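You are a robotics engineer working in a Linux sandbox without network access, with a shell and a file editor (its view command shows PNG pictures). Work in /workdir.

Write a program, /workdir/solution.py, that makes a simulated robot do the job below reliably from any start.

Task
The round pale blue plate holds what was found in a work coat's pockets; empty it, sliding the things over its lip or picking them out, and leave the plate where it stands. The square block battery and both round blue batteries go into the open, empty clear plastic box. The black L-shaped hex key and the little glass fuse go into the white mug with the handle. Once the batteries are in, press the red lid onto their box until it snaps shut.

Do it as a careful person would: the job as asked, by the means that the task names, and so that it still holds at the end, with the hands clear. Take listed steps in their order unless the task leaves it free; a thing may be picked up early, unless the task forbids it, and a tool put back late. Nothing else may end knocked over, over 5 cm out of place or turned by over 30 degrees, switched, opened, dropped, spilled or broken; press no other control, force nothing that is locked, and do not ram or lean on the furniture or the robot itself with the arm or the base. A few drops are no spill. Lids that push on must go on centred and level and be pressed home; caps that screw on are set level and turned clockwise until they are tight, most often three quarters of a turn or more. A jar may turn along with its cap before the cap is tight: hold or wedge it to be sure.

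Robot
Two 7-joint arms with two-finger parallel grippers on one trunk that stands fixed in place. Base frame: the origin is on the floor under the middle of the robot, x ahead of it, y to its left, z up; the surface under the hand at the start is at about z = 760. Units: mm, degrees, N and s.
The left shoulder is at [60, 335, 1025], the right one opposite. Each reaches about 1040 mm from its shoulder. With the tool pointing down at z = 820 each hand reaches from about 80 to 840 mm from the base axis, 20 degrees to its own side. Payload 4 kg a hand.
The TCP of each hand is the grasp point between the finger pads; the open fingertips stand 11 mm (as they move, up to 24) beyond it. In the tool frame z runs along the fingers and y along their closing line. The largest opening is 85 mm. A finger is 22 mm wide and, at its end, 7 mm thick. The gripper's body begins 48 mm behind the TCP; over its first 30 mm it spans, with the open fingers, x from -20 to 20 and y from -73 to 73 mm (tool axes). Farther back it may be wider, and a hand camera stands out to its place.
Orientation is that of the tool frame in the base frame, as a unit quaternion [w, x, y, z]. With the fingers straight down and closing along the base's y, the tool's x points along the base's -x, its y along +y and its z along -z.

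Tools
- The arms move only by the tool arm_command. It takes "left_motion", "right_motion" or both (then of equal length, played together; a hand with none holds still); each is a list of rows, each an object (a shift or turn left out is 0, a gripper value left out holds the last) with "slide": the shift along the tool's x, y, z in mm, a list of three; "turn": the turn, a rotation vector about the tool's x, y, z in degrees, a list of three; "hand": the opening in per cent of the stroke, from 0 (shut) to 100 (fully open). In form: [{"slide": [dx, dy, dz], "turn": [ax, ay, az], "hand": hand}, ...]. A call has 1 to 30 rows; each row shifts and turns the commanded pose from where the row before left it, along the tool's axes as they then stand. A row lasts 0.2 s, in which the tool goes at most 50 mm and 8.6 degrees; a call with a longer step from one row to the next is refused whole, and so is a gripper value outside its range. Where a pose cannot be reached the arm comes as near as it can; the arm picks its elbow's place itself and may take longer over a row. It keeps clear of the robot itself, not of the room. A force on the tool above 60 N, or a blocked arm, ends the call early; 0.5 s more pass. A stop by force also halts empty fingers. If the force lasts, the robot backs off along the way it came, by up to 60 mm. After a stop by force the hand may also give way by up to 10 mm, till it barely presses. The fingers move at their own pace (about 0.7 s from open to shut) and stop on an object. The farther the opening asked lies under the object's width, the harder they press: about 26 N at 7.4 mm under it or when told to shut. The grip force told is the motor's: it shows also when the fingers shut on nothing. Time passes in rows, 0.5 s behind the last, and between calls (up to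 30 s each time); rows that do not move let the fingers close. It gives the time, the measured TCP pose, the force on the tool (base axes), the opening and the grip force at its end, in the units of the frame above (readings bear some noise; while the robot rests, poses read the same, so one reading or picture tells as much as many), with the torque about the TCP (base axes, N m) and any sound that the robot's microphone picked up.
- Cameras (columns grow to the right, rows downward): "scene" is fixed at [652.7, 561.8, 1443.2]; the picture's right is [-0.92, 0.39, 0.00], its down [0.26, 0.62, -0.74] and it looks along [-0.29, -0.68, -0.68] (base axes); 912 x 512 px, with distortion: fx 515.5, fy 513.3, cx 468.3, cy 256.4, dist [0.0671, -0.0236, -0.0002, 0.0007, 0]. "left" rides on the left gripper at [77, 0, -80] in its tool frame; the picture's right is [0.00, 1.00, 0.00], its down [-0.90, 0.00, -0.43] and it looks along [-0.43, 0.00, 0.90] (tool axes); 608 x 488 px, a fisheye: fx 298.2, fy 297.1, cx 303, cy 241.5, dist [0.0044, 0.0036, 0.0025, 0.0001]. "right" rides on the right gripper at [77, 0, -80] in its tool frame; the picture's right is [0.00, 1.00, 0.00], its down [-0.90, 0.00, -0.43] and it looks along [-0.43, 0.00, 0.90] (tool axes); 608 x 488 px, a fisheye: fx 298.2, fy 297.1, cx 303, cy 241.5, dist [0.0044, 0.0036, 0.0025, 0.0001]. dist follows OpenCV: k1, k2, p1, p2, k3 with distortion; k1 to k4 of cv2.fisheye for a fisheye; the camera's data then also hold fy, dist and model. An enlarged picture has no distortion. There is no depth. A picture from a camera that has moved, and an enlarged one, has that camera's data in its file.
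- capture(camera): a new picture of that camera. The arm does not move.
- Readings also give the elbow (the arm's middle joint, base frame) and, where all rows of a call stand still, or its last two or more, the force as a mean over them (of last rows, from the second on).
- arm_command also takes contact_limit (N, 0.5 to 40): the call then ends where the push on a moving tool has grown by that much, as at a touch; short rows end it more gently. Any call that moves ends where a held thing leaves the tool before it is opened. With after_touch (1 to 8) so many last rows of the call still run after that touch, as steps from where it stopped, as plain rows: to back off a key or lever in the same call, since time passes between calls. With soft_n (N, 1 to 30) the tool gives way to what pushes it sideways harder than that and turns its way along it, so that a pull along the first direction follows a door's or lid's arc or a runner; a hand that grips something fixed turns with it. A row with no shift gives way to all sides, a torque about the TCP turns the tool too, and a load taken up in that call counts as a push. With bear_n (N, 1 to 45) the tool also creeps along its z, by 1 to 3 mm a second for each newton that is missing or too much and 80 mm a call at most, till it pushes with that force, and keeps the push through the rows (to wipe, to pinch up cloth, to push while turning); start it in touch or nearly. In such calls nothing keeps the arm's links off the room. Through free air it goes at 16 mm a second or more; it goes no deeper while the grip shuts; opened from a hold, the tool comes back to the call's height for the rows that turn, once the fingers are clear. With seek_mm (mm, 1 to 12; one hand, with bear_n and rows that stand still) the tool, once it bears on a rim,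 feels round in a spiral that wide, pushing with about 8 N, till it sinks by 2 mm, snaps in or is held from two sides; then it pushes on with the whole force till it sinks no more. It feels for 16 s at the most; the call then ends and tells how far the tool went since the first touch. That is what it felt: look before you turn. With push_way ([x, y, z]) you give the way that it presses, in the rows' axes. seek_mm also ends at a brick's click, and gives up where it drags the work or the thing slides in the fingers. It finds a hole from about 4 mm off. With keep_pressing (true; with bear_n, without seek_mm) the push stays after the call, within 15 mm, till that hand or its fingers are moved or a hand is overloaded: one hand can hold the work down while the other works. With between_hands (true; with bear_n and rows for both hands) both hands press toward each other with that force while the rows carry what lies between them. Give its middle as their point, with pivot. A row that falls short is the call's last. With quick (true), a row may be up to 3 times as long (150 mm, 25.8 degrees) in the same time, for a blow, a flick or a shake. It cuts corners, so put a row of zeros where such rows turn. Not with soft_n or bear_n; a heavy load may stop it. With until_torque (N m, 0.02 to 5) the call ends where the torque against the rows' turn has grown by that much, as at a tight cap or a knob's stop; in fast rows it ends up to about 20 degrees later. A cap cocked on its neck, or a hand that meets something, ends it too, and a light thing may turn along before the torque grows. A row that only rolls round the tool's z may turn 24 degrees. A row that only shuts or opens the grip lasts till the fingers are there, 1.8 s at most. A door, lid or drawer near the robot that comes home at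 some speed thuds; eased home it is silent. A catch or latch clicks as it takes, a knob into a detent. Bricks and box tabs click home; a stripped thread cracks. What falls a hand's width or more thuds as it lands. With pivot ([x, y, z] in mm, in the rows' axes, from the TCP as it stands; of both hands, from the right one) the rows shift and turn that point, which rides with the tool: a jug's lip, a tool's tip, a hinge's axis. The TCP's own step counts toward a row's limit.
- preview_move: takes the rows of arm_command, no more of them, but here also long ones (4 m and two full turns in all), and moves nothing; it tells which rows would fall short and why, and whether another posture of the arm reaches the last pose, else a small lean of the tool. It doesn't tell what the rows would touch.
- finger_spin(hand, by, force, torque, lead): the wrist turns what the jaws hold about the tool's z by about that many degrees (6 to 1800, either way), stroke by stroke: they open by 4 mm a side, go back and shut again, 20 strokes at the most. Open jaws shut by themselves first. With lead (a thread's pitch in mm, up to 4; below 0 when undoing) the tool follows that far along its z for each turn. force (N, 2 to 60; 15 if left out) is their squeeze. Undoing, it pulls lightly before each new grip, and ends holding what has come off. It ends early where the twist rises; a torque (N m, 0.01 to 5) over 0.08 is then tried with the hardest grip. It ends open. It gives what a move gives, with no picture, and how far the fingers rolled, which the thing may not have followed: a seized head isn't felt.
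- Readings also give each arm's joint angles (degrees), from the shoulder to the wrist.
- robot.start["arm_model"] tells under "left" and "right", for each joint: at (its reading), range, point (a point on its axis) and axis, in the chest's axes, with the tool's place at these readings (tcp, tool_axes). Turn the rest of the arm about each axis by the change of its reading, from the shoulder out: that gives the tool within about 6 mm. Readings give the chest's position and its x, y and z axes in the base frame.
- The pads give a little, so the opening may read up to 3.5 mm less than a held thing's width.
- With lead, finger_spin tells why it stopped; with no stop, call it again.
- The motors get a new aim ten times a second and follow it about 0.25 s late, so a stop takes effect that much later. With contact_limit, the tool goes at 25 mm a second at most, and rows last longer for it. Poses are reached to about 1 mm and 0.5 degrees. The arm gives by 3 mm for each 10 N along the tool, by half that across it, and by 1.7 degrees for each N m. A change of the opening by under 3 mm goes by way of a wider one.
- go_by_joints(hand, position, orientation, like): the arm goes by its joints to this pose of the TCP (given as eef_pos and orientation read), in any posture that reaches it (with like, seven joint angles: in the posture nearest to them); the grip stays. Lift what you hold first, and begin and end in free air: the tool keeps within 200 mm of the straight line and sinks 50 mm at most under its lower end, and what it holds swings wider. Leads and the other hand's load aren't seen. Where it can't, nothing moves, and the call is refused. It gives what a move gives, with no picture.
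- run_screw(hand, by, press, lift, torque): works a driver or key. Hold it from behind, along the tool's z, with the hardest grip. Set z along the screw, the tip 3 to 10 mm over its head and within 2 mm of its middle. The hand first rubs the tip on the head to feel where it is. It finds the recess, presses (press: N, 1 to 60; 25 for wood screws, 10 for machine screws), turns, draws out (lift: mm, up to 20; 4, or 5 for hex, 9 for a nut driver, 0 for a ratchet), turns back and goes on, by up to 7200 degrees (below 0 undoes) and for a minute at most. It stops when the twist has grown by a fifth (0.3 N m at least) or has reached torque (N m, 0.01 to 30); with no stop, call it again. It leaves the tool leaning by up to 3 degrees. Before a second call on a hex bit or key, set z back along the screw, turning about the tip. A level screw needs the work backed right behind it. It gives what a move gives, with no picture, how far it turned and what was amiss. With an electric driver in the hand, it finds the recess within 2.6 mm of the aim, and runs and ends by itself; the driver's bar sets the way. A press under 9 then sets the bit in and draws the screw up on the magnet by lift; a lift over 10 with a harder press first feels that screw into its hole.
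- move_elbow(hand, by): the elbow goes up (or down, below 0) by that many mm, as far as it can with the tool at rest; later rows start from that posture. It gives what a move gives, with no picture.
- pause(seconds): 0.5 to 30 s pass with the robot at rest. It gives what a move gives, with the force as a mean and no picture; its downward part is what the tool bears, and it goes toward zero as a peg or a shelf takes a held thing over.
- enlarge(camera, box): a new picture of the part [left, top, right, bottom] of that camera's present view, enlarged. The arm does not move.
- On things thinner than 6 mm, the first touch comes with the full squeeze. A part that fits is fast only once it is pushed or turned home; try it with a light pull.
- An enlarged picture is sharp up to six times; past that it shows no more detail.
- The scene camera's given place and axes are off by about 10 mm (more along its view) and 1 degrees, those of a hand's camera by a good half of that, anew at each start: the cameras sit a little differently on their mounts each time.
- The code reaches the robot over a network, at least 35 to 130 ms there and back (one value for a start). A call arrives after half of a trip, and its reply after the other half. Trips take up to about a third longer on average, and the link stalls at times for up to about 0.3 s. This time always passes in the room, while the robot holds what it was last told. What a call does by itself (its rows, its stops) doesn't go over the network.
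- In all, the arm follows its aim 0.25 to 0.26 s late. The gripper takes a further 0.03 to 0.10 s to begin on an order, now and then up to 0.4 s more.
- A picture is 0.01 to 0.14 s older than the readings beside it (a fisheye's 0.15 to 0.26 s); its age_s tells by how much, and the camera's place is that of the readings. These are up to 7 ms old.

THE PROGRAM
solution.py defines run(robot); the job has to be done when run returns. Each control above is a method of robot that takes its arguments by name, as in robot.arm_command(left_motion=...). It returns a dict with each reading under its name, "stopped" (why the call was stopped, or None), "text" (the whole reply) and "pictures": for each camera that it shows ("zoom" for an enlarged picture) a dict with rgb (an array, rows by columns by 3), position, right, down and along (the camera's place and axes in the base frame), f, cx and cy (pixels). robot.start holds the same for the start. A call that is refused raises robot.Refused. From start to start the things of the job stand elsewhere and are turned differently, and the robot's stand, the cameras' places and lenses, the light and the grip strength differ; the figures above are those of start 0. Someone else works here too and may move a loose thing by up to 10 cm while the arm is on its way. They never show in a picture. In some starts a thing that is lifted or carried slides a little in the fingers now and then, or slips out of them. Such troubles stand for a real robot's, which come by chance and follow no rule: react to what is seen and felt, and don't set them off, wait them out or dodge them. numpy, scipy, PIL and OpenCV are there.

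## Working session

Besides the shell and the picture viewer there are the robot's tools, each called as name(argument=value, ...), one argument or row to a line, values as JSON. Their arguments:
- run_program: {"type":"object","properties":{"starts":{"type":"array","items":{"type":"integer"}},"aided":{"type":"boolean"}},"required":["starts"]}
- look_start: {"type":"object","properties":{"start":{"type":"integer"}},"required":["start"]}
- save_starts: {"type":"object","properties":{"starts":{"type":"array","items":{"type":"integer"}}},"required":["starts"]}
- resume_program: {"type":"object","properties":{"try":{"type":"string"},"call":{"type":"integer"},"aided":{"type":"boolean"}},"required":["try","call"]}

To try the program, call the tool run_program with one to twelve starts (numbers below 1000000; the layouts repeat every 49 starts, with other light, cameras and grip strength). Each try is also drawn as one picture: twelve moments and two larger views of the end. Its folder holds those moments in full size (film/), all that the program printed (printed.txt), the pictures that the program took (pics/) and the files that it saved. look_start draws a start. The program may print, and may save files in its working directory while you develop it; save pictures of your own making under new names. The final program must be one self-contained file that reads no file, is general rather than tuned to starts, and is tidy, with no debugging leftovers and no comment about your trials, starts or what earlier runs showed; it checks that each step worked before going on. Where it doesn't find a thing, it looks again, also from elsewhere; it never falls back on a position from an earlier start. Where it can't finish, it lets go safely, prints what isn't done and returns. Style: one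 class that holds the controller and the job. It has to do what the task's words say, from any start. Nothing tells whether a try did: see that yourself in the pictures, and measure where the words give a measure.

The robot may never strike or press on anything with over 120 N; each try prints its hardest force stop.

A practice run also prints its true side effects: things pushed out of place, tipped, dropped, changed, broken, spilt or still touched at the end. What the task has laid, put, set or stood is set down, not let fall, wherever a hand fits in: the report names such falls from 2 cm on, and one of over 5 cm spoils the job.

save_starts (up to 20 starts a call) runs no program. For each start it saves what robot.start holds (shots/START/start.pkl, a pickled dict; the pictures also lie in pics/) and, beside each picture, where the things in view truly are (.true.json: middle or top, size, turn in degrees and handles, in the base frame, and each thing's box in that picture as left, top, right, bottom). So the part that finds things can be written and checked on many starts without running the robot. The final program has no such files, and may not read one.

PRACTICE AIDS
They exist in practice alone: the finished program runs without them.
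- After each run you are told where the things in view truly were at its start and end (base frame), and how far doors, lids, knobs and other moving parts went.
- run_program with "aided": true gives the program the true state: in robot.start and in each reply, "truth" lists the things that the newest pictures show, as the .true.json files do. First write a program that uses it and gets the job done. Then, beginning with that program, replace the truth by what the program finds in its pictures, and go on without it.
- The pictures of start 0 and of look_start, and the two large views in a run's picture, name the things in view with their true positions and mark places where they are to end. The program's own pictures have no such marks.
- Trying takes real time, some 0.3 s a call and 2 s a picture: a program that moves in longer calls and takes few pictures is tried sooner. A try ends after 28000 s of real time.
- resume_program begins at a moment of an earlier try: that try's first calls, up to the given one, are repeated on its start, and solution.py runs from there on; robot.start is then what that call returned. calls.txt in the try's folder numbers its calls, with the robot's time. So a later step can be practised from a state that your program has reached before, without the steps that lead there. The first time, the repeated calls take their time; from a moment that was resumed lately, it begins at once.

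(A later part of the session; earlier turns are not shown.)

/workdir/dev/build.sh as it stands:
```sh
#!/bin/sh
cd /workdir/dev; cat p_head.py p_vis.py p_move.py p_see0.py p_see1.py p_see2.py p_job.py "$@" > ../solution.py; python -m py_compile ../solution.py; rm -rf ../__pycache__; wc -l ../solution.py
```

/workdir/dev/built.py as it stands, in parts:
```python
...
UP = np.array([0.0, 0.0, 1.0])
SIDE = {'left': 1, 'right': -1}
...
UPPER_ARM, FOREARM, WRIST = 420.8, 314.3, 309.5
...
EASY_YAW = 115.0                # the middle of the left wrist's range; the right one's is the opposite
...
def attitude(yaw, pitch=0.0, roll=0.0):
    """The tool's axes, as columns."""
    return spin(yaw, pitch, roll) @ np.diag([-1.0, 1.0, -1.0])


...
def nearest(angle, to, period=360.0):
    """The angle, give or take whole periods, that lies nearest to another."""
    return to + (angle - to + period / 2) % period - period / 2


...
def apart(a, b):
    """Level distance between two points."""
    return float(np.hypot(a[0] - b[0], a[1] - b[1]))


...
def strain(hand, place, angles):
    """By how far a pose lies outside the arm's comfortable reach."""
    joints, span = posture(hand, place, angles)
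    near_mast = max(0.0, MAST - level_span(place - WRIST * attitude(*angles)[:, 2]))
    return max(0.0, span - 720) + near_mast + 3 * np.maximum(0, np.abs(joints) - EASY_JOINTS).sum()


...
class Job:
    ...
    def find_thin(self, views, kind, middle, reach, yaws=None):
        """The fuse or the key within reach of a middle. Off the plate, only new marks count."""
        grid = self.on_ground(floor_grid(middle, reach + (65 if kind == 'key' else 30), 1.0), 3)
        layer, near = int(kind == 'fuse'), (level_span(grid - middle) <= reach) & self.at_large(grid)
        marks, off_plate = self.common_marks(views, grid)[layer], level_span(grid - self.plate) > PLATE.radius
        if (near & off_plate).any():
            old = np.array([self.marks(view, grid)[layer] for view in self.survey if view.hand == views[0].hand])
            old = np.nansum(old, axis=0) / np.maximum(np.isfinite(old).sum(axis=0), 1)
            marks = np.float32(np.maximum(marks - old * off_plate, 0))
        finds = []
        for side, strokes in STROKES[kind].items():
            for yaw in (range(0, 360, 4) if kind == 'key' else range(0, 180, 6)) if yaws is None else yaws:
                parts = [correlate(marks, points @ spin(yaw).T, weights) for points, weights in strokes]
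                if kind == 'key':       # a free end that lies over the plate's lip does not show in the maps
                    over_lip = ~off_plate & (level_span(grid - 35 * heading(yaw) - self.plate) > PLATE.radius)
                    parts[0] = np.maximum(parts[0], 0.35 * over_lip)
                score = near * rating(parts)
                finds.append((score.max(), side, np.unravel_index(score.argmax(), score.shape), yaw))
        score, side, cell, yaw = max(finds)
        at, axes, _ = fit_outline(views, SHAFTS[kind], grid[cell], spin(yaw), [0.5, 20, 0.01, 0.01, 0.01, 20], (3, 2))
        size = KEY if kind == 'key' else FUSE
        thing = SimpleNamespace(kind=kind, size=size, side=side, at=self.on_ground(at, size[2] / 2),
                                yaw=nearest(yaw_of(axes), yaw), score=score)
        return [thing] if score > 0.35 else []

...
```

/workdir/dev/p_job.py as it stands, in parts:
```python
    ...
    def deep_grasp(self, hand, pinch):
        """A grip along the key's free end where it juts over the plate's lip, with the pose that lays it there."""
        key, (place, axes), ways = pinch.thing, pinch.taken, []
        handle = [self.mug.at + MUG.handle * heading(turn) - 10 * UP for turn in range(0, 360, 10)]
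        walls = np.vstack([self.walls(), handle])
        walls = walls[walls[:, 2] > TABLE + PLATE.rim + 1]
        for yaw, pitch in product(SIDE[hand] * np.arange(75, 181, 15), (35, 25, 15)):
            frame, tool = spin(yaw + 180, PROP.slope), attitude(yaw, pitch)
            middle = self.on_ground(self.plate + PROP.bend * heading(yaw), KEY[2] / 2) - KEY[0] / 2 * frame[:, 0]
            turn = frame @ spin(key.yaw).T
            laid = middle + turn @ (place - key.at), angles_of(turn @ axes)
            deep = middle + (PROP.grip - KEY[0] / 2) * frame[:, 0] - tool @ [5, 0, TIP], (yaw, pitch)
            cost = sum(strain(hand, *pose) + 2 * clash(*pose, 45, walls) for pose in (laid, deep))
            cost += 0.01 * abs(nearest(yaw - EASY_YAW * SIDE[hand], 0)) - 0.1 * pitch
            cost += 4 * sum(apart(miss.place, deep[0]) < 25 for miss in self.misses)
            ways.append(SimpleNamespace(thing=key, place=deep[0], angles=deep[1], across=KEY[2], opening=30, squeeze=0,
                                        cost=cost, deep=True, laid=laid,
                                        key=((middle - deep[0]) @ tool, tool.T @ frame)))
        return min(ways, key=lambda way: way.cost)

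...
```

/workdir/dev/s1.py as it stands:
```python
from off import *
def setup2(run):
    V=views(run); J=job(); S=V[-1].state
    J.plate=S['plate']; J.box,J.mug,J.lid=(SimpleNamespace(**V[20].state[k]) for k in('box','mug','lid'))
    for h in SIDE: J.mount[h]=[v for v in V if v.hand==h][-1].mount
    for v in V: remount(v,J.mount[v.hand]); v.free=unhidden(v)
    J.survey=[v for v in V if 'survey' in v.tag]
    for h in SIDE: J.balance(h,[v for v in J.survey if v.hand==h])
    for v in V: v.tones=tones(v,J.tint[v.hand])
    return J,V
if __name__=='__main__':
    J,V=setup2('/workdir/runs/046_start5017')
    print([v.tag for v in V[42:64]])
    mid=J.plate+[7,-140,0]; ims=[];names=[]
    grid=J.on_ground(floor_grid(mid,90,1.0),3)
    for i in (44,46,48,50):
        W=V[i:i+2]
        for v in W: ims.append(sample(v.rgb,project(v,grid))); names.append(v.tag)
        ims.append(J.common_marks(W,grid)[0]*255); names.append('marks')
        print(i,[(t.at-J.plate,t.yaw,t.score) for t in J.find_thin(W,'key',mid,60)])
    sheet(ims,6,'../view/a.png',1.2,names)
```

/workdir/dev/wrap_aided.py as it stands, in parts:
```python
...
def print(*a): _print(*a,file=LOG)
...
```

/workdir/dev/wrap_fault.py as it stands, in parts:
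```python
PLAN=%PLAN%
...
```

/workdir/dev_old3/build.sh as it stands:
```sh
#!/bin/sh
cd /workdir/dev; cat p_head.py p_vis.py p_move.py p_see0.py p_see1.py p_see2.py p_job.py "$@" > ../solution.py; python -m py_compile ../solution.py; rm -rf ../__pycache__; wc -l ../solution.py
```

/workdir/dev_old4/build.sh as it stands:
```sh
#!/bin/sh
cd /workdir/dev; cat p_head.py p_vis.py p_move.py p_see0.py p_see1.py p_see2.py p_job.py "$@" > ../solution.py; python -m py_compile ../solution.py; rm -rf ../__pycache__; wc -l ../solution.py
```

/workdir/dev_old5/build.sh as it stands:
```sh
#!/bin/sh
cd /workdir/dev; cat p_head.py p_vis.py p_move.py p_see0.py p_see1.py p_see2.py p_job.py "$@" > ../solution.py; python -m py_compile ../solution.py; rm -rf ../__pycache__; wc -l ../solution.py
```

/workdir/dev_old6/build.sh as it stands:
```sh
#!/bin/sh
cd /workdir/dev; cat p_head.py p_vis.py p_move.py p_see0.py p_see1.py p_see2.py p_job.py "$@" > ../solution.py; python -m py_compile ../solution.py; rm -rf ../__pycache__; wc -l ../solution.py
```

View /workdir/view/a.png

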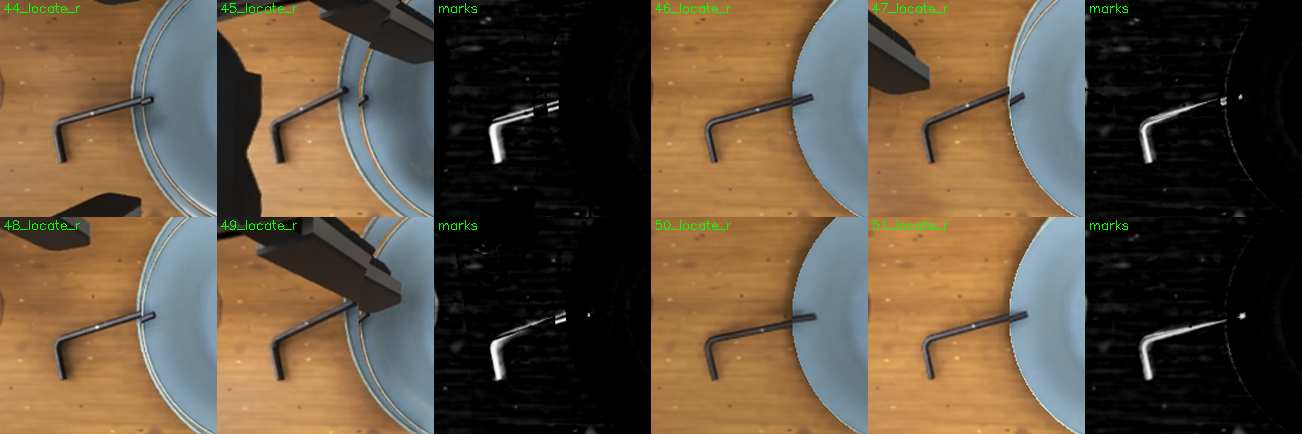

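```bash
cd /workdir/dev; python - <<'E'
def sub(f,a,b,n=1):
    s=open(f).read(); assert s.count(a)==n,(f,a,s.count(a)); open(f,'w').write(s.replace(a,b))
sub('p_see2.py',"over_lip = ~off_plate & (level_span","over_lip = off_plate != (level_span")
E
cat > s2.py <<'E'
from s1 import *
J,V=setup2('/workdir/runs/046_start5017')
for i in (44,46,48,50,53,55,57,59):
    print(i,[(t.at-J.plate,round(t.yaw),round(t.score,2)) for t in J.find_thin(V[i:i+2],'key',J.plate+[0,-150,0],200)])
for i in (52,61): print(i,[(t.at-J.plate,round(t.yaw),round(t.score,2)) for t in J.find_thin(V[i:i+1],'key',J.plate+[8,-138,0],12,288+np.arange(-16,17,4))])
# false finds: views in which the key is not on the bench
import built
for run in sorted(glob.glob('/workdir/runs/04[236]*')):
    J,V=setup2(run)
    W=[v for v in V if 'aim_at_mug' in v.tag or 'arrived_r' in v.tag]
    L=[v for v in V if 'locate_r' in v.tag][:2]
    a=J.find_thin(L,'key',J.plate,200)
    b=J.find_thin(W[-1:],'key',J.plate+[0,-150,0],160)
    print(run[-13:],[((t.at-J.plate)[:2],round(t.yaw),round(t.score,2)) for t in a],'|',[((t.at-J.plate)[:2],round(t.yaw),round(t.score,2)) for t in b],flush=True)
E
timeout 550 python s2.py
```

```text
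44 [(array([   7.2, -139.4,    2.5]), 285, np.float64(0.42))]
46 [(array([   7.3, -142.9,    2.5]), 289, np.float64(0.45))]
48 [(array([   5.2, -143.9,    2.5]), 292, np.float64(0.4))]
50 [(array([   8.5, -140.1,    2.5]), 285, np.float64(0.48))]
53 [(array([  10.4, -134.4,    2.5]), 293, np.float64(0.43))]
55 [(array([   7.7, -138.1,    2.5]), 297, np.float64(0.44))]
57 [(array([   8.2, -135.5,    2.5]), 291, np.float64(0.45))]
59 [(array([   9.8, -133.8,    2.5]), 290, np.float64(0.46))]
52 [(array([   9. , -140.2,    2.5]), 284, np.float64(0.36))]
61 [(array([   8.3, -135.3,    2.5]), 290, np.float64(0.55))]
042_start2990 [(array([  3. , -17.5]), 0, np.float64(0.66))] | []
042_start2993 [(array([  2. , -17.5]), 0, np.float64(0.62))] | []
042_start2998 [(array([  2. , -17.3]), 0, np.float64(0.67))] | []
042_start3001 [(array([  2. , -17.7]), 0, np.float64(0.68))] | []
042_start3005 [(array([  2. , -17.6]), 0, np.float64(0.63))] | []
042_start3009 [(array([  7. , -17.4]), 1, np.float64(0.69))] | []
042_start3012 [(array([  3. , -17.3]), 0, np.float64(0.67))] | []
042_start3014 [(array([  4.1, -17.4]), 0, np.float64(0.68))] | []
042_start3018 [(array([  2. , -17.4]), 0, np.float64(0.65))] | []
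042_start3022 [(array([  3. , -17.2]), 0, np.float64(0.66))] | []
042_start3025 [(array([  3. , -17.7]), 0, np.float64(0.65))] | []
042_start3027 [(array([  5. , -17.3]), 0, np.float64(0.68))] | []
043_start4018 [(array([  2. , -17.6]), 0, np.float64(0.69))] | []
043_start4020 [(array([  2. , -17.8]), 0, np.float64(0.69))] | []
043_start4021 [(array([  3. , -17.6]), 0, np.float64(0.66))] | []
043_start4023 [(array([  5. , -16.8]), 1, np.float64(0.65))] | []
043_start4024 [(array([  4. , -17.3]), 0, np.float64(0.63))] | []
043_start4025 [(array([  1. , -18.6]), 0, np.float64(0.63))] | []
043_start4026 [(array([  2. , -17.6]), 0, np.float64(0.68))] | []
043_start4028 [(array([  2. , -17.8]), 0, np.float64(0.68))] | []
043_start4029 [(array([  3. , -16.8]), 0, np.float64(0.66))] | []
043_start4031 [(array([  6. , -17.7]), 1, np.float64(0.67))] | []
```

```bash
cd /workdir/dev; cat fault.sh wrap_fault.py
```

```text
#!/bin/sh
cd /workdir/dev; python - "$1" <<'P'
import sys; open('wf.py','w').write(open('wrap_fault.py').read().replace('%PLAN%',sys.argv[1]))
P
./build.sh wrap_log.py wf.py


PLAN=%PLAN%
class Fault(Log):
    """drops[kind] = fraction of the way at which the fingers open; offs[kind] = belief error"""
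    def __init__(self,robot):
        Log.__init__(self,robot)
        self.rng=np.random.default_rng(int(abs(sum(robot.start['left_eef_pos'])*10+robot.start['right_eef_pos'][1]*1000)))
        self.drops={k:[float(self.rng.choice(PLAN['frac']))] for k in PLAN['drop'] if self.rng.random()<PLAN['p']}
        self.offs=set(PLAN.get('off',()))
        log('# faults',self.drops,self.offs)
    def carry(self,hand,place,angles,height):
        g=self.held[hand]; kind=getattr(getattr(g,'thing',0),'kind','lid')
        if PLAN.get('resq'): self.grip(hand,g.squeeze)
        if self.drops.get(kind):
            f=self.drops[kind].pop(); h=max(height,CLEAR); here=self.place(hand); a0=self.angles(hand)
            if f<0: self.move(hand,at_height(here,here[2]-f*(h-here[2])),step=30)
            else:
                self.move(hand,at_height(here,h),step=30)
                if f>0: self.swing(hand,at_height(here+f*(place-here),h),a0+f*(nearest(np.r_[angles,0][:3],a0)-a0))
            if self.holds(hand):
                self.call('arm_command',**{hand+'_motion':[{'hand':100*(g.across+12)/85},{'hand':100*(g.across+12)/85},{'hand':0}]})
                self.grip(hand,0); log('! DROPPED',kind,f,self.place(hand)-self.plate)
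            return self.holds(hand)
        return Log.carry(self,hand,place,angles,height)
    def stow(self,kind,*a):
        return (a[0],a[0]) if kind in PLAN.get('skip',()) else Log.stow(self,kind,*a)
    def take(self,hand,grasp):
        if hasattr(grasp,'key') and 'deep' in self.offs:
            self.offs.discard('deep'); self.grip(hand,0); self.shift(hand,20*UP,step=6); log('! DEEP DROP'); return self.give_up(hand,grasp)
        return Log.take(self,hand,grasp)
    def close_box(self): return 'lid' in PLAN.get('skip',()) or Log.close_box(self)
    def nudge(self,kind):
        if kind in self.offs:
            self.offs.discard(kind); t=getattr(self,kind); d=self.rng.uniform(40,100)*heading(self.rng.uniform(0,360)); t.at=t.at+d
            t.yaw+=self.rng.uniform(-25,25)*(kind!='mug'); t.axes=spin(t.yaw); log('! NUDGED',kind,d)
    def put_in_box(self,*a):
        self.nudge('box'); return Log.put_in_box(self,*a)
    def aim_at_mug(self,*a):
        self.nudge('mug'); return Log.aim_at_mug(self,*a)
    def pick_lid(self,*a):
        self.nudge('lid'); return Log.pick_lid(self,*a)
MAIN=Fault
```

```bash
cd /workdir/dev; python - <<'E'
s=open('wrap_fault.py').read()
s=s.replace("kind=getattr(getattr(g,'thing',0),'kind','lid')\n        if PLAN","kind=getattr(getattr(g,'thing',0),'kind','lid')+'2'*getattr(g,'deep',0)\n        if PLAN")
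open('wrap_fault.py','w').write(s)
E
./fault.sh "dict(drop=['key2'],frac=[-0.4,0,0.2,0.4,0.6,0.8],p=1,skip=['lid'])"
```

```text
1406 ../solution.py
```

run_program(
  starts=[1,4,8,14,17,22,25,34],
  aided=true,
)

```text
start 1: the program ran to its end; ended at 347 s after 230 calls; force stops 0; side effects: none; picture: runs/047_start1/film.png
truly, at the start (base frame, mm): block battery middle [379.0, -53.0, 788.0], turned -90.0 degrees; food box middle [440.0, 290.0, 797.0], turned -90.0 degrees; aa battery middle [328.0, 6.0, 771.0], turned -94.0 degrees; aa battery middle [297.0, -32.0, 772.0], turned -88.0 degrees; glass fuse middle [389.0, 17.0, 767.0], turned -90.0 degrees; mug middle [261.0, -233.0, 807.0], turned 27.0 degrees; hex key middle [351.0, -20.0, 767.0], turned 0.0 degrees; lid middle [560.0, -100.0, 778.0], turned -90.0 degrees; plate middle [347.0, -18.0, 774.0], turned -90.0 degrees; extension lead coupler middle [482.0, 29.0, 768.0], turned -57.0 degrees; kitchen scale middle [570.0, -290.0, 769.0], turned -90.0 degrees; kitchen scale tare button middle [484.0, -345.0, 779.0], slid to -0.0 (shut 0.0, open 2.0); spudger middle [564.0, 362.0, 762.0], turned -81.0 degrees; flex bracket middle [336.0, 388.0, 770.0], turned -90.0 degrees; extension lead plug middle [523.0, 61.0, 768.0], turned -51.0 degrees; used cotton swab middle [409.0, 437.0, 765.0], turned -69.0 degrees
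truly, at the end (base frame, mm): block battery middle [442.0, 258.0, 794.0], turned 0.0 degrees; food box middle [440.0, 290.0, 796.0], turned -90.0 degrees; aa battery middle [444.0, 311.0, 777.0], turned 0.0 degrees; aa battery middle [443.0, 280.0, 777.0], turned 1.0 degrees; glass fuse middle [241.0, -249.0, 770.0], turned -151.0 degrees; mug middle [261.0, -233.0, 807.0], turned 27.0 degrees; hex key middle [242.0, -235.0, 811.0], turned -85.0 degrees; kitchen scale tare button middle [484.0, -345.0, 779.0], slid to -0.0 (shut 0.0, open 2.0); flex bracket middle [336.0, 388.0, 770.0], turned -90.0 degrees; battery bracket middle [339.0, 421.0, 770.0], turned -90.0 degrees; used cotton swab middle [409.0, 437.0, 765.0], turned -69.0 degrees; silicone repair mat middle [368.0, 428.0, 763.0], turned -90.0 degrees; opened phone middle [307.0, 397.0, 767.0], turned -90.0 degrees; sensor ribbon middle [311.0, 453.0, 775.0]; screen flex cable middle [294.0, 378.0, 770.0], turned -90.0 degrees; board flex cable middle [293.0, 399.0, 770.0], turned -90.0 degrees
truly, parts that move: kitchen scale tare button slides from 0 (shut) to 2 (open) mm: -0 at the start, -0 to -0 on the way, -0 at the end; tweezer leaf turns from 3 (shut) to 0 (open) degrees: 3.2 at the start, 3.2 to 3.2 on the way, 3.2 at the end; screwdriver swivel cap turns from 0 (shut) to 360 (open) degrees: 0 at the start, 0 to 0 on the way, 0 at the end
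Done.

start 4: the program ran to its end; ended at 406 s after 253 calls; force stops 0; side effects: hex key on the floor; picture: runs/047_start4/film.png
truly, at the start (base frame, mm): block battery middle [529.0, -3.0, 788.0], turned -90.0 degrees; food box middle [590.0, 340.0, 797.0], turned -90.0 degrees; aa battery middle [478.0, 56.0, 771.0], turned -94.0 degrees; aa battery middle [447.0, 18.0, 772.0], turned -88.0 degrees; glass fuse middle [539.0, 67.0, 767.0], turned -90.0 degrees; mug middle [405.0, -309.0, 807.0], turned 91.0 degrees; hex key middle [501.0, 30.0, 767.0], turned 0.0 degrees; cross bit middle [374.0, 292.0, 775.0], turned 10.0 degrees; precision screwdriver middle [377.0, 234.0, 772.0], turned 10.0 degrees; old toothbrush middle [398.0, 301.0, 771.0], turned -79.0 degrees; screwdriver swivel cap middle [380.0, 167.0, 769.0], turned to 0.0 degrees (shut 0.0, open 360.0); plate middle [497.0, 32.0, 774.0], turned -90.0 degrees; thin black cable middle [423.0, 150.0, 763.0]; tweezer leaf middle [440.0, 361.0, 767.0], turned to 3.2 degrees (shut 3.0, open 0.0); brown wire middle [379.0, -31.0, 762.0]; white wire middle [372.0, -38.0, 762.0]
truly, at the end (base frame, mm): block battery middle [588.0, 337.0, 794.0], turned 0.0 degrees; food box middle [590.0, 339.0, 796.0], turned -90.0 degrees; aa battery middle [593.0, 360.0, 777.0], turned 0.0 degrees; aa battery middle [592.0, 317.0, 777.0], turned -1.0 degrees; glass fuse middle [405.0, -336.0, 770.0], turned -87.0 degrees; mug middle [405.0, -309.0, 807.0], turned 91.0 degrees; hex key middle [235.0, -204.0, 2.0], turned -22.0 degrees; charging port plate middle [397.0, 432.0, 769.0], turned -90.0 degrees; tweezer leaf middle [440.0, 361.0, 767.0], turned to 3.2 degrees (shut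 3.0, open 0.0); screen flex cable middle [444.0, 428.0, 770.0], turned -90.0 degrees; old toothbrush middle [398.0, 301.0, 771.0], turned -79.0 degrees; bent tweezers middle [445.0, 369.0, 763.0], turned 41.0 degrees; cross bit middle [374.0, 292.0, 775.0], turned 10.0 degrees; speaker module middle [394.0, 447.0, 767.0], turned -90.0 degrees; board flex cable middle [443.0, 449.0, 770.0], turned -90.0 degrees; phone battery middle [445.0, 447.0, 768.0], turned -90.0 degrees
truly, parts that move: screwdriver swivel cap turns from 0 (shut) to 360 (open) degrees: 0 at the start, 0 to 0 on the way, 0 at the end; tweezer leaf turns from 3 (shut) to 0 (open) degrees: 3.2 at the start, 3.2 to 3.2 on the way, 3.2 at the end; kitchen scale tare button slides from 0 (shut) to 2 (open) mm: -0 at the start, -0 to -0 on the way, -0 at the end
Not done: the hex key into the mug

start 8: the program ran to its end; ended at 407 s after 253 calls; force stops 0; side effects: red wire scraps was pushed out of place; picture: runs/047_start8/film.png
truly, at the start (base frame, mm): block battery middle [378.0, -103.0, 788.0], turned -90.0 degrees; food box middle [440.0, 240.0, 797.0], turned -90.0 degrees; aa battery middle [328.0, -44.0, 771.0], turned -94.0 degrees; aa battery middle [297.0, -82.0, 772.0], turned -88.0 degrees; glass fuse middle [389.0, -33.0, 767.0], turned -90.0 degrees; mug middle [367.0, -268.0, 807.0], turned 130.0 degrees; hex key middle [351.0, -70.0, 767.0], turned 0.0 degrees; lid middle [560.0, -150.0, 778.0], turned -90.0 degrees; black extension lead middle [401.0, 72.0, 765.0]; plate middle [347.0, -68.0, 774.0], turned -90.0 degrees; extension lead coupler middle [482.0, -21.0, 768.0], turned -57.0 degrees; extension lead plug middle [523.0, 11.0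, 768.0], turned -51.0 degrees; alcohol dispenser middle [640.0, 90.0, 801.0], turned -90.0 degrees; brown wire middle [229.0, -131.0, 762.0]; kitchen scale tare button middle [484.0, -395.0, 779.0], slid to -0.0 (shut 0.0, open 2.0); thin black cable middle [273.0, 50.0, 763.0]
truly, at the end (base frame, mm): block battery middle [441.0, 241.0, 794.0], turned 0.0 degrees; food box middle [440.0, 240.0, 796.0], turned -90.0 degrees; aa battery middle [444.0, 261.0, 777.0], turned 0.0 degrees; aa battery middle [443.0, 217.0, 777.0], turned 0.0 degrees; glass fuse middle [369.0, -291.0, 770.0], turned -36.0 degrees; mug middle [367.0, -268.0, 807.0], turned 130.0 degrees; hex key middle [216.0, -179.0, 748.0], turned 121.0 degrees; kitchen scale tare button middle [484.0, -395.0, 779.0], slid to -0.0 (shut 0.0, open 2.0); used cotton swab middle [409.0, 387.0, 765.0], turned -69.0 degrees; syringe middle [423.0, 427.0, 771.0], turned -4.0 degrees; battery bracket middle [339.0, 371.0, 770.0], turned -90.0 degrees; syringe plunger middle [424.0, 461.0, 774.0], slid to -0.0 (shut 0.0, open 42.0); silicone repair mat middle [368.0, 378.0, 763.0], turned -90.0 degrees; sensor ribbon middle [311.0, 403.0, 775.0]; flex bracket middle [336.0, 338.0, 770.0], turned -90.0 degrees; used cotton swab middle [370.0, 448.0, 765.0], turned 147.0 degrees
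truly, parts that move: kitchen scale tare button slides from 0 (shut) to 2 (open) mm: -0 at the start, -0 to -0 on the way, -0 at the end; tweezer leaf turns from 3 (shut) to 0 (open) degrees: 3.2 at the start, 3.2 to 3.2 on the way, 3.2 at the end; screwdriver swivel cap turns from 0 (shut) to 360 (open) degrees: 0 at the start, 0 to 0 on the way, 0 at the end; syringe plunger slides from 0 (shut) to 42 (open) mm: -0 at the start, -0 to -0 on the way, -0 at the end
Not done: the hex key into the mug

start 14: the program ran to its end; ended at 481 s after 288 calls; force stops 0; side effects: none; picture: runs/047_start14/film.png
truly, at the start (base frame, mm): block battery middle [378.0, -103.0, 788.0], turned -90.0 degrees; food box middle [440.0, 240.0, 797.0], turned -90.0 degrees; aa battery middle [328.0, -44.0, 771.0], turned -94.0 degrees; aa battery middle [297.0, -82.0, 772.0], turned -88.0 degrees; glass fuse middle [389.0, -33.0, 767.0], turned -90.0 degrees; mug middle [264.0, -320.0, 807.0], turned 8.0 degrees; hex key middle [351.0, -70.0, 767.0], turned 0.0 degrees; black extension lead middle [401.0, 72.0, 765.0]; tweezer leaf middle [290.0, 261.0, 767.0], turned to 3.2 degrees (shut 3.0, open 0.0); bent tweezers middle [295.0, 269.0, 763.0], turned 41.0 degrees; flex bracket middle [336.0, 338.0, 770.0], turned -90.0 degrees; old toothbrush middle [248.0, 201.0, 771.0], turned -79.0 degrees; screen flex cable middle [294.0, 328.0, 770.0], turned -90.0 degrees; cross bit middle [224.0, 192.0, 775.0], turned 10.0 degrees; opened phone middle [307.0, 347.0, 767.0], turned -90.0 degrees; board flex cable middle [293.0, 349.0, 770.0], turned -90.0 degrees
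truly, at the end (base frame, mm): block battery middle [437.0, 198.0, 794.0], turned 0.0 degrees; food box middle [439.0, 238.0, 796.0], turned -90.0 degrees; aa battery middle [440.0, 258.0, 777.0], turned 0.0 degrees; aa battery middle [441.0, 219.0, 777.0], turned 0.0 degrees; glass fuse middle [227.0, -329.0, 770.0], turned 178.0 degrees; mug middle [260.0, -320.0, 807.0], turned 13.0 degrees; hex key middle [230.0, -325.0, 811.0], turned 23.0 degrees; kitchen scale tare button middle [484.0, -395.0, 779.0], slid to -0.0 (shut 0.0, open 2.0); used cotton swab middle [409.0, 387.0, 765.0], turned -69.0 degrees; syringe middle [423.0, 427.0, 771.0], turned -4.0 degrees; syringe plunger middle [424.0, 461.0, 774.0], slid to -0.0 (shut 0.0, open 42.0); silicone repair mat middle [368.0, 378.0, 763.0], turned -90.0 degrees; sensor ribbon middle [311.0, 403.0, 775.0]; used cotton swab middle [370.0, 448.0, 765.0], turned 147.0 degrees; opened phone middle [307.0, 347.0, 767.0], turned -90.0 degrees; antenna cover middle [420.0, 466.0, 767.0], turned 118.0 degrees
truly, parts that move: tweezer leaf turns from 3 (shut) to 0 (open) degrees: 3.2 at the start, 3.2 to 3.2 on the way, 3.2 at the end; screwdriver swivel cap turns from 0 (shut) to 360 (open) degrees: 0 at the start, 0 to 0 on the way, 0 at the end; kitchen scale tare button slides from 0 (shut) to 2 (open) mm: -0 at the start, -0 to -0 on the way, -0 at the end; syringe plunger slides from 0 (shut) to 42 (open) mm: -0 at the start, -0 to -0 on the way, -0 at the end
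Done.

start 17: the program ran to its end; ended at 403 s after 249 calls; force stops 0; side effects: hex key on the floor; picture: runs/047_start17/film.png
truly, at the start (base frame, mm): block battery middle [379.0, -53.0, 788.0], turned -90.0 degrees; food box middle [440.0, 290.0, 797.0], turned -90.0 degrees; aa battery middle [328.0, 6.0, 771.0], turned -94.0 degrees; aa battery middle [297.0, -32.0, 772.0], turned -88.0 degrees; glass fuse middle [389.0, 17.0, 767.0], turned -90.0 degrees; mug middle [370.0, -236.0, 807.0], turned -91.0 degrees; hex key middle [351.0, -20.0, 767.0], turned 0.0 degrees; lid middle [560.0, -100.0, 778.0], turned -90.0 degrees; black extension lead middle [401.0, 122.0, 765.0]; plate middle [347.0, -18.0, 774.0], turned -90.0 degrees; extension lead plug middle [523.0, 61.0, 768.0], turned -51.0 degrees; extension lead coupler middle [482.0, 29.0, 768.0], turned -57.0 degrees; alcohol dispenser middle [640.0, 140.0, 801.0], turned -90.0 degrees; old toothbrush middle [248.0, 251.0, 771.0], turned -79.0 degrees; thin black cable middle [273.0, 100.0, 763.0]; tweezer leaf middle [290.0, 311.0, 767.0], turned to 3.2 degrees (shut 3.0, open 0.0)
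truly, at the end (base frame, mm): block battery middle [439.0, 252.0, 794.0], turned 0.0 degrees; food box middle [440.0, 290.0, 796.0], turned -90.0 degrees; aa battery middle [441.0, 311.0, 777.0], turned 0.0 degrees; aa battery middle [444.0, 275.0, 777.0], turned 1.0 degrees; glass fuse middle [394.0, -213.0, 770.0], turned -79.0 degrees; mug middle [370.0, -236.0, 807.0], turned -91.0 degrees; hex key middle [316.0, -154.0, 2.0], turned 37.0 degrees; kitchen scale tare button middle [484.0, -345.0, 779.0], slid to -0.0 (shut 0.0, open 2.0); flex bracket middle [336.0, 388.0, 770.0], turned -90.0 degrees; battery bracket middle [339.0, 421.0, 770.0], turned -90.0 degrees; used cotton swab middle [409.0, 437.0, 765.0], turned -69.0 degrees; silicone repair mat middle [368.0, 428.0, 763.0], turned -90.0 degrees; opened phone middle [307.0, 397.0, 767.0], turned -90.0 degrees; sensor ribbon middle [311.0, 453.0, 775.0]; screen flex cable middle [294.0, 378.0, 770.0], turned -90.0 degrees; board flex cable middle [293.0, 399.0, 770.0], turned -90.0 degrees
truly, parts that move: tweezer leaf turns from 3 (shut) to 0 (open) degrees: 3.2 at the start, 3.2 to 3.2 on the way, 3.2 at the end; kitchen scale tare button slides from 0 (shut) to 2 (open) mm: -0 at the start, -0 to -0 on the way, -0 at the end; screwdriver swivel cap turns from 0 (shut) to 360 (open) degrees: 0 at the start, 0 to 0 on the way, 0 at the end
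Not done: the hex key into the mug

start 22: the program ran to its end; ended at 409 s after 259 calls; force stops 0; side effects: hex key on the floor; picture: runs/047_start22/film.png
truly, at the start (base frame, mm): block battery middle [429.0, -3.0, 788.0], turned -90.0 degrees; food box middle [490.0, 340.0, 797.0], turned -90.0 degrees; aa battery middle [378.0, 56.0, 771.0], turned -94.0 degrees; aa battery middle [347.0, 18.0, 772.0], turned -88.0 degrees; glass fuse middle [439.0, 67.0, 767.0], turned -90.0 degrees; mug middle [340.0, -201.0, 807.0], turned -137.0 degrees; hex key middle [401.0, 30.0, 767.0], turned 0.0 degrees; tweezer leaf middle [340.0, 361.0, 767.0], turned to 3.2 degrees (shut 3.0, open 0.0); flex bracket middle [386.0, 438.0, 770.0], turned -90.0 degrees; bent tweezers middle [345.0, 369.0, 763.0], turned 41.0 degrees; screen flex cable middle [344.0, 428.0, 770.0], turned -90.0 degrees; old toothbrush middle [298.0, 301.0, 771.0], turned -79.0 degrees; opened phone middle [357.0, 447.0, 767.0], turned -90.0 degrees; board flex cable middle [343.0, 449.0, 770.0], turned -90.0 degrees; phone battery middle [345.0, 447.0, 768.0], turned -90.0 degrees; plate middle [397.0, 32.0, 774.0], turned -90.0 degrees
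truly, at the end (base frame, mm): block battery middle [490.0, 379.0, 794.0], turned 0.0 degrees; food box middle [490.0, 340.0, 796.0], turned -90.0 degrees; aa battery middle [493.0, 360.0, 777.0], turned 0.0 degrees; aa battery middle [493.0, 318.0, 777.0], turned -2.0 degrees; glass fuse middle [353.0, -203.0, 770.0], turned -121.0 degrees; mug middle [340.0, -201.0, 807.0], turned -137.0 degrees; hex key middle [8.0, -143.0, 2.0], turned 40.0 degrees; flex bracket middle [386.0, 438.0, 770.0], turned -90.0 degrees; screen flex cable middle [344.0, 428.0, 770.0], turned -90.0 degrees; tweezer leaf middle [340.0, 361.0, 767.0], turned to 3.2 degrees (shut 3.0, open 0.0); bent tweezers middle [345.0, 369.0, 763.0], turned 41.0 degrees; board flex cable middle [343.0, 449.0, 770.0], turned -90.0 degrees; opened phone middle [357.0, 447.0, 767.0], turned -90.0 degrees; battery bracket middle [389.0, 471.0, 770.0], turned -90.0 degrees; phone battery middle [345.0, 447.0, 768.0], turned -90.0 degrees; sensor ribbon middle [361.0, 503.0, 775.0]
truly, parts that move: tweezer leaf turns from 3 (shut) to 0 (open) degrees: 3.2 at the start, 3.2 to 3.2 on the way, 3.2 at the end; kitchen scale tare button slides from 0 (shut) to 2 (open) mm: -0 at the start, -0 to -0 on the way, -0 at the end; screwdriver swivel cap turns from 0 (shut) to 360 (open) degrees: 0 at the start, 0 to 0 on the way, 0 at the end
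Not done: the hex key into the mug

start 25: the program ran to its end; ended at 437 s after 283 calls; force stops 0; side effects: none; picture: runs/047_start25/film.png
truly, at the start (base frame, mm): block battery middle [579.0, -53.0, 788.0], turned -90.0 degrees; food box middle [640.0, 290.0, 797.0], turned -90.0 degrees; aa battery middle [528.0, 6.0, 771.0], turned -94.0 degrees; aa battery middle [497.0, -32.0, 772.0], turned -88.0 degrees; glass fuse middle [589.0, 17.0, 767.0], turned -90.0 degrees; mug middle [470.0, -335.0, 807.0], turned -48.0 degrees; hex key middle [551.0, -20.0, 767.0], turned 0.0 degrees; precision screwdriver middle [427.0, 184.0, 772.0], turned 10.0 degrees; screwdriver swivel cap middle [430.0, 117.0, 769.0], turned to 0.0 degrees (shut 0.0, open 360.0); old toothbrush middle [448.0, 251.0, 771.0], turned -79.0 degrees; thin black cable middle [473.0, 100.0, 763.0]; white wire middle [422.0, -88.0, 762.0]; brown wire middle [429.0, -81.0, 762.0]; red wire tangle middle [408.0, -82.0, 762.0], turned -89.0 degrees; tweezer leaf middle [490.0, 311.0, 767.0], turned to 3.2 degrees (shut 3.0, open 0.0); bent tweezers middle [495.0, 319.0, 763.0], turned 41.0 degrees
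truly, at the end (base frame, mm): block battery middle [638.0, 249.0, 794.0], turned 0.0 degrees; food box middle [640.0, 290.0, 796.0], turned -90.0 degrees; aa battery middle [642.0, 311.0, 777.0], turned 0.0 degrees; aa battery middle [644.0, 274.0, 777.0], turned 0.0 degrees; glass fuse middle [449.0, -330.0, 770.0], turned -74.0 degrees; mug middle [470.0, -335.0, 807.0], turned -48.0 degrees; hex key middle [442.0, -325.0, 811.0], turned 41.0 degrees; charging port plate middle [447.0, 382.0, 769.0], turned -90.0 degrees; speaker module middle [444.0, 397.0, 767.0], turned -90.0 degrees; screen flex cable middle [494.0, 378.0, 770.0], turned -90.0 degrees; board flex cable middle [493.0, 399.0, 770.0], turned -90.0 degrees; phone battery middle [495.0, 397.0, 768.0], turned -90.0 degrees; sensor ribbon middle [511.0, 453.0, 775.0]; tweezer leaf middle [490.0, 311.0, 767.0], turned to 3.2 degrees (shut 3.0, open 0.0); bent tweezers middle [495.0, 319.0, 763.0], turned 41.0 degrees; opened phone middle [507.0, 397.0, 767.0], turned -90.0 degrees
truly, parts that move: screwdriver swivel cap turns from 0 (shut) to 360 (open) degrees: 0 at the start, 0 to 0 on the way, 0 at the end; tweezer leaf turns from 3 (shut) to 0 (open) degrees: 3.2 at the start, 3.2 to 3.2 on the way, 3.2 at the end; kitchen scale tare button slides from 0 (shut) to 2 (open) mm: -0 at the start, -0 to -0 on the way, -0 at the end
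Done.

start 34: the program ran to its end; ended at 419 s after 255 calls; force stops 0; side effects: red wire scraps tipped; red wire scraps was pushed out of place; picture: runs/047_start34/film.png
truly, at the start (base frame, mm): block battery middle [379.0, -53.0, 788.0], turned -90.0 degrees; food box middle [440.0, 290.0, 797.0], turned -90.0 degrees; aa battery middle [328.0, 6.0, 771.0], turned -94.0 degrees; aa battery middle [297.0, -32.0, 772.0], turned -88.0 degrees; glass fuse middle [389.0, 17.0, 767.0], turned -90.0 degrees; mug middle [343.0, -254.0, 807.0], turned -167.0 degrees; hex key middle [351.0, -20.0, 767.0], turned 0.0 degrees; black extension lead middle [401.0, 122.0, 765.0]; tweezer leaf middle [290.0, 311.0, 767.0], turned to 3.2 degrees (shut 3.0, open 0.0); old toothbrush middle [248.0, 251.0, 771.0], turned -79.0 degrees; bent tweezers middle [295.0, 319.0, 763.0], turned 41.0 degrees; cross bit middle [224.0, 242.0, 775.0], turned 10.0 degrees; plate middle [347.0, -18.0, 774.0], turned -90.0 degrees; precision screwdriver middle [227.0, 184.0, 772.0], turned 10.0 degrees; extension lead plug middle [523.0, 61.0, 768.0], turned -51.0 degrees; thin black cable middle [273.0, 100.0, 763.0]
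truly, at the end (base frame, mm): block battery middle [428.0, 329.0, 794.0], turned 0.0 degrees; food box middle [440.0, 290.0, 796.0], turned -90.0 degrees; aa battery middle [444.0, 301.0, 777.0], turned 0.0 degrees; aa battery middle [444.0, 269.0, 777.0], turned 0.0 degrees; glass fuse middle [356.0, -265.0, 770.0], turned -111.0 degrees; mug middle [343.0, -254.0, 807.0], turned -167.0 degrees; hex key middle [249.0, -81.0, 772.0], turned 65.0 degrees; kitchen scale tare button middle [484.0, -345.0, 779.0], slid to -0.0 (shut 0.0, open 2.0); flex bracket middle [336.0, 388.0, 770.0], turned -90.0 degrees; used cotton swab middle [409.0, 437.0, 765.0], turned -69.0 degrees; silicone repair mat middle [368.0, 428.0, 763.0], turned -90.0 degrees; opened phone middle [307.0, 397.0, 767.0], turned -90.0 degrees; sensor ribbon middle [311.0, 453.0, 775.0]; screen flex cable middle [294.0, 378.0, 770.0], turned -90.0 degrees; board flex cable middle [293.0, 399.0, 770.0], turned -90.0 degrees; syringe middle [423.0, 477.0, 771.0], turned -4.0 degrees
truly, parts that move: tweezer leaf turns from 3 (shut) to 0 (open) degrees: 3.2 at the start, 3.2 to 3.2 on the way, 3.2 at the end; kitchen scale tare button slides from 0 (shut) to 2 (open) mm: -0 at the start, -0 to -0 on the way, -0 at the end; screwdriver swivel cap turns from 0 (shut) to 360 (open) degrees: 0 at the start, 0 to 0 on the way, 0 at the end
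Not done: the hex key into the mug
```

```bash
cd /workdir; dev/build.sh; grep '^!' runs/047_*/log.txt | cut -c10-190
```

```text
1287 ../solution.py
start1/log.txt:! DROPPED key2 0.8 [ -91.  -250.6  220.4]
start1/log.txt:! lost key [ 256.5 -267.9  980.4] 0.0 ['carry', 'aim_at_mug']
start1/log.txt:! put_key_in_mug False
start14/log.txt:! DROPPED key2 -0.4 [  34.8 -133.3  130.2]
start14/log.txt:! lost key [ 381.6 -201.2  890.2] 0.1 ['carry', 'aim_at_mug']
start14/log.txt:! put_key_in_mug False
start14/log.txt:! arrived key False {'box': 1568, 'mug': np.int64(171)}
start14/log.txt:! locate key 40 4 [  -5.5 -197.1    2.5] (95.0, 36.0, 5.0) 138 score 0.75 cost 0.3 clash -0.0 pitch 20 err [-0.4  0.3] 0.9 tilt 0 z [760.0, 765.0]
start17/log.txt:! DROPPED key2 0.0 [-125.7  -33.5  219.2]
start17/log.txt:! lost key [221.2 -51.8 979.2] 0.0 ['carry', 'aim_at_mug']
start17/log.txt:! put_key_in_mug False
start17/log.txt:! arrived key False {'box': 1584, 'mug': np.int64(228)}
start17/log.txt:! locate key 40 8
start22/log.txt:! DROPPED key2 0.6 [ -83.8 -192.8  220.7]
start22/log.txt:! lost key [ 314.7 -160.   980.7] 0.0 ['carry', 'aim_at_mug']
start22/log.txt:! put_key_in_mug False
start22/log.txt:! arrived key False {'box': 1700, 'mug': np.int64(177)}
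start22/log.txt:! locate key 40 8
start25/log.txt:! DROPPED key2 0.0 [ -67.8 -119.6  221.5]
start25/log.txt:! lost key [ 480.4 -136.6  981.5] 0.0 ['carry', 'aim_at_mug']
start25/log.txt:! put_key_in_mug False
start25/log.txt:! arrived key False {'box': 1520, 'mug': np.int64(190)}
start25/log.txt:! locate key 40 4 [-107.4 -117.3    2.5] (95.0, 36.0, 5.0) 110 score 0.51 cost 7.9 clash -0.0 pitch 20 err [ 2.4 -0.3] 0.9 tilt 3 z [760.0, 770.0]
start34/log.txt:! lost key [223.2 -53.6 983.3] 0.0 ['carry', 'aim_at_mug']
start34/log.txt:! put_key_in_mug False
start34/log.txt:! arrived key False {'box': 1692, 'mug': np.int64(137)}
start34/log.txt:! locate key 40 8
start4/log.txt:! DROPPED key2 0.0 [ -68.6 -120.2  219.1]
start4/log.txt:! lost key [428.5 -88.  979.1] 0.0 ['carry', 'aim_at_mug']
start4/log.txt:! put_key_in_mug False
start4/log.txt:! arrived key False {'box': 1516, 'mug': np.int64(257)}
start4/log.txt:! locate key 40 8
start8/log.txt:! DROPPED key2 0.4 [ -74.9 -107.5  221.2]
start8/log.txt:! lost key [ 272.6 -175.5  981.2] 0.2 ['carry', 'aim_at_mug']
start8/log.txt:! put_key_in_mug False
start8/log.txt:! arrived key False {'box': 1584, 'mug': np.int64(172)}
start8/log.txt:! locate key 40 8
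```

```bash
cd /workdir/dev; cat k2.py; grep -h '^# deep' ../runs/04[2367]*/log.txt | sed 's/.*(np.int64(\(.*\)), \([0-9]*\)).*/\1 \2/' | sort | uniq -c
```

```text
from off import *
import json
for st in range(39):
    T={}
    for f in glob.glob(f'/workdir/shots/{st}/**/*.true.json',recursive=True):
        d=json.load(open(f)); d=d if isinstance(d,list) else d.get('things',d)
        for x in d: T[x['name']]=x
    if not all(k in T for k in('mug','food box','hex key')): print(st,'lack',[k for k in('mug','food box','hex key') if k not in T]); continue
    J=job(); J.plate=at_height(np.array(T['hex key']['centre'])-[4,-2,0],TABLE)
    J.box=SimpleNamespace(at=at_height(T['food box']['centre'],826.6),yaw=T['food box']['yaw'],axes=spin(T['food box']['yaw']))
    J.mug=SimpleNamespace(at=at_height(T['mug']['centre'],855)-17*heading(T['mug']['yaw']),yaw=0,axes=spin(0))
    key=SimpleNamespace(kind='key',size=KEY,side=1,at=J.plate+[3,-18,6.8],yaw=0.5)
    g=J.best_grasp('right',key,[np.array([[0,0,0.]])]); g.taken=g.place,attitude(*g.angles)
    t=time.time(); d=J.deep_grasp('right',g); t=time.time()-t
    leans=[(yaw*-1,d.angles[1]+PROP.slope-75) for yaw in (110,135,90,160,180,210)]
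    c=[sum(strain('right',J.mug.at+r*UP,l) for r in(0,145)) for l in leans]
    print(st,J.plate[:2],(J.mug.at-J.plate)[:2],np.array(g.angles),d.angles,d.laid[1],'cost %.1f'%d.cost,leans[np.argmin(c)],'%.1f'%min(c),'%.2fs'%t)
      1 -105 25
      7 -120 35
      2 -150 15
      6 -165 15
      2 -180 15
      1 -75 15
      1 -75 25
     21 -75 35
      2 -90 15
      6 -90 25
      3 -90 35
```

```bash
cd /workdir/dev; python - <<'E'
def sub(f,a,b,n=1):
    s=open(f).read(); assert s.count(a)==n,(f,a,s.count(a)); open(f,'w').write(s.replace(a,b))
sub('p_job.py','''        """A grip along the key's free end where it juts over the plate's lip, with the pose that lays it there."""
''','''        """A grip along the key's free end where it juts over the plate's lip, with the pose that lays it there.

        The lip's far side is preferred, away from the bench's edge; the hand leans out less on that side.
        """
''')
sub('p_job.py',"""        for yaw, pitch in product(SIDE[hand] * np.arange(75, 181, 15), (35, 25, 15)):
""","""        for yaw, pitch in [*product(range(0, 75, 15), (25, 15)), *product(range(75, 181, 15), (35, 25, 15))]:
            yaw *= SIDE[hand]
""")
sub('p_job.py',"cost += 0.01 * abs(nearest(yaw - EASY_YAW * SIDE[hand], 0)) - 0.1 * pitch","cost += 0.05 * abs(yaw - 60 * SIDE[hand]) - 0.1 * pitch")
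s=open('k2.py').read()
s=s[:s.index("    leans=")]+"""    w=d.place-WRIST*attitude(*d.angles)[:,2]
    print(st,J.plate[:2],(J.mug.at-J.plate)[:2],d.angles,'cost %.1f'%d.cost,'strain %.0f %.0f'%(strain('right',d.place,d.angles),strain('right',d.place+150*UP,d.angles)),'lamp %.0f'%apart(w,J.plate+[332,-277,0]))
"""
open('k5.py','w').write(s)
E
python k5.py
```

```text
0 [397. -68.] [ -93.7 -228.5] (-75, 35) cost -2.8 strain 0 0 lamp 252
1 [347. -18.] [-101.1 -222.7] (-75, 35) cost -2.8 strain 0 0 lamp 252
2 [397. -18.] [  41.3 -321.8] (-75, 35) cost -2.8 strain 0 0 lamp 252
3 [347. -18.] [ -86.6 -287.8] (-75, 35) cost -2.8 strain 0 0 lamp 252
4 [497.  32.] [ -91.7 -358. ] (-75, 35) cost -2.8 strain 0 0 lamp 252
5 [347. -18.] [   5.4 -280.5] (-60, 25) cost -2.5 strain 0 0 lamp 205
6 [347. -18.] [  -0.3 -265.3] (-60, 25) cost -2.5 strain 0 0 lamp 205
7 [347. -18.] [  -0.5 -275.3] (-60, 25) cost -2.5 strain 0 0 lamp 205
8 [347. -68.] [  30.9 -213. ] (-30, 25) cost -1.0 strain 0 0 lamp 177
9 [347. -18.] [  29.9 -230.9] (-45, 25) cost -1.8 strain 0 0 lamp 170
10 [347. -18.] [ -40.5 -236.4] (-60, 25) cost -2.5 strain 0 0 lamp 205
11 [347.  32.] [ -19.2 -356. ] (-75, 35) cost -2.8 strain 0 0 lamp 252
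12 [547. -18.] [ -83.1 -317.5] (-75, 35) cost -2.8 strain 0 0 lamp 252
13 [347. -18.] [  35.5 -255.4] (-60, 25) cost -1.9 strain 0 0 lamp 205
14 [347. -68.] [ -99.8 -254.4] (-75, 35) cost -2.8 strain 0 0 lamp 252
15 [347. -18.] [ -99.6 -231.6] (-75, 35) cost -2.8 strain 0 0 lamp 252
16 [347. -18.] [ -29.1 -314.7] (-75, 35) cost -2.8 strain 0 0 lamp 252
17 [347. -18.] [  23.3 -201. ] (-30, 25) cost -1.0 strain 0 0 lamp 177
18 [347. -18.] [ -74.2 -283. ] (-75, 35) cost -2.8 strain 0 0 lamp 252
19 [347. -68.] [ -23.  -340.8] (-75, 35) cost -2.8 strain 0 0 lamp 252
20 [347. -18.] [  39.4 -288.8] (-75, 35) cost -2.8 strain 0 0 lamp 252
21 [397. -18.] [   2.  -262.6] (-60, 25) cost -2.5 strain 0 0 lamp 205
22 [397.  32.] [ -44.6 -221.4] (-60, 25) cost -2.5 strain 0 0 lamp 205
23 [347. -18.] [  30. -217.] (-30, 25) cost -1.0 strain 0 0 lamp 177
24 [347. -18.] [ -34.  -197.2] (-45, 25) cost -1.8 strain 0 0 lamp 170
25 [547. -18.] [ -88.4 -304.4] (-75, 35) cost -2.8 strain 0 0 lamp 252
26 [347. -18.] [ -74.8 -322.2] (-75, 35) cost -2.8 strain 0 0 lamp 252
27 [397. -68.] [  48.  -258.3] (-60, 25) cost -2.5 strain 0 0 lamp 205
28 [397. -18.] [ -86.7 -302.2] (-75, 35) cost -2.8 strain 0 0 lamp 252
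29 [547. -18.] [ -43.2 -304.2] (-75, 35) cost -2.8 strain 0 0 lamp 252
30 [347. -18.] [  18.6 -259.4] (-60, 25) cost -2.5 strain 0 0 lamp 205
31 [397. -18.] [   0.1 -301. ] (-75, 35) cost -2.8 strain 0 0 lamp 252
32 [347. -18.] [  32.1 -222.5] (-30, 25) cost -1.0 strain 0 0 lamp 177
33 [347. -18.] [ -85.2 -201.4] (-60, 25) cost -2.5 strain 0 0 lamp 205
34 [347. -18.] [  12.6 -232.2] (-45, 25) cost -1.8 strain 0 0 lamp 170
35 [397. -18.] [ -46.  -179.3] (-45, 25) cost -1.8 strain 0 0 lamp 170
36 [347. -18.] [-102.7 -243. ] (-75, 35) cost -2.8 strain 0 0 lamp 252
37 [347. -18.] [ -15.5 -306.6] (-75, 35) cost -2.8 strain 0 0 lamp 252
38 [347. -68.] [ -20.7 -311.2] (-75, 35) cost -2.8 strain 0 0 lamp 252
```

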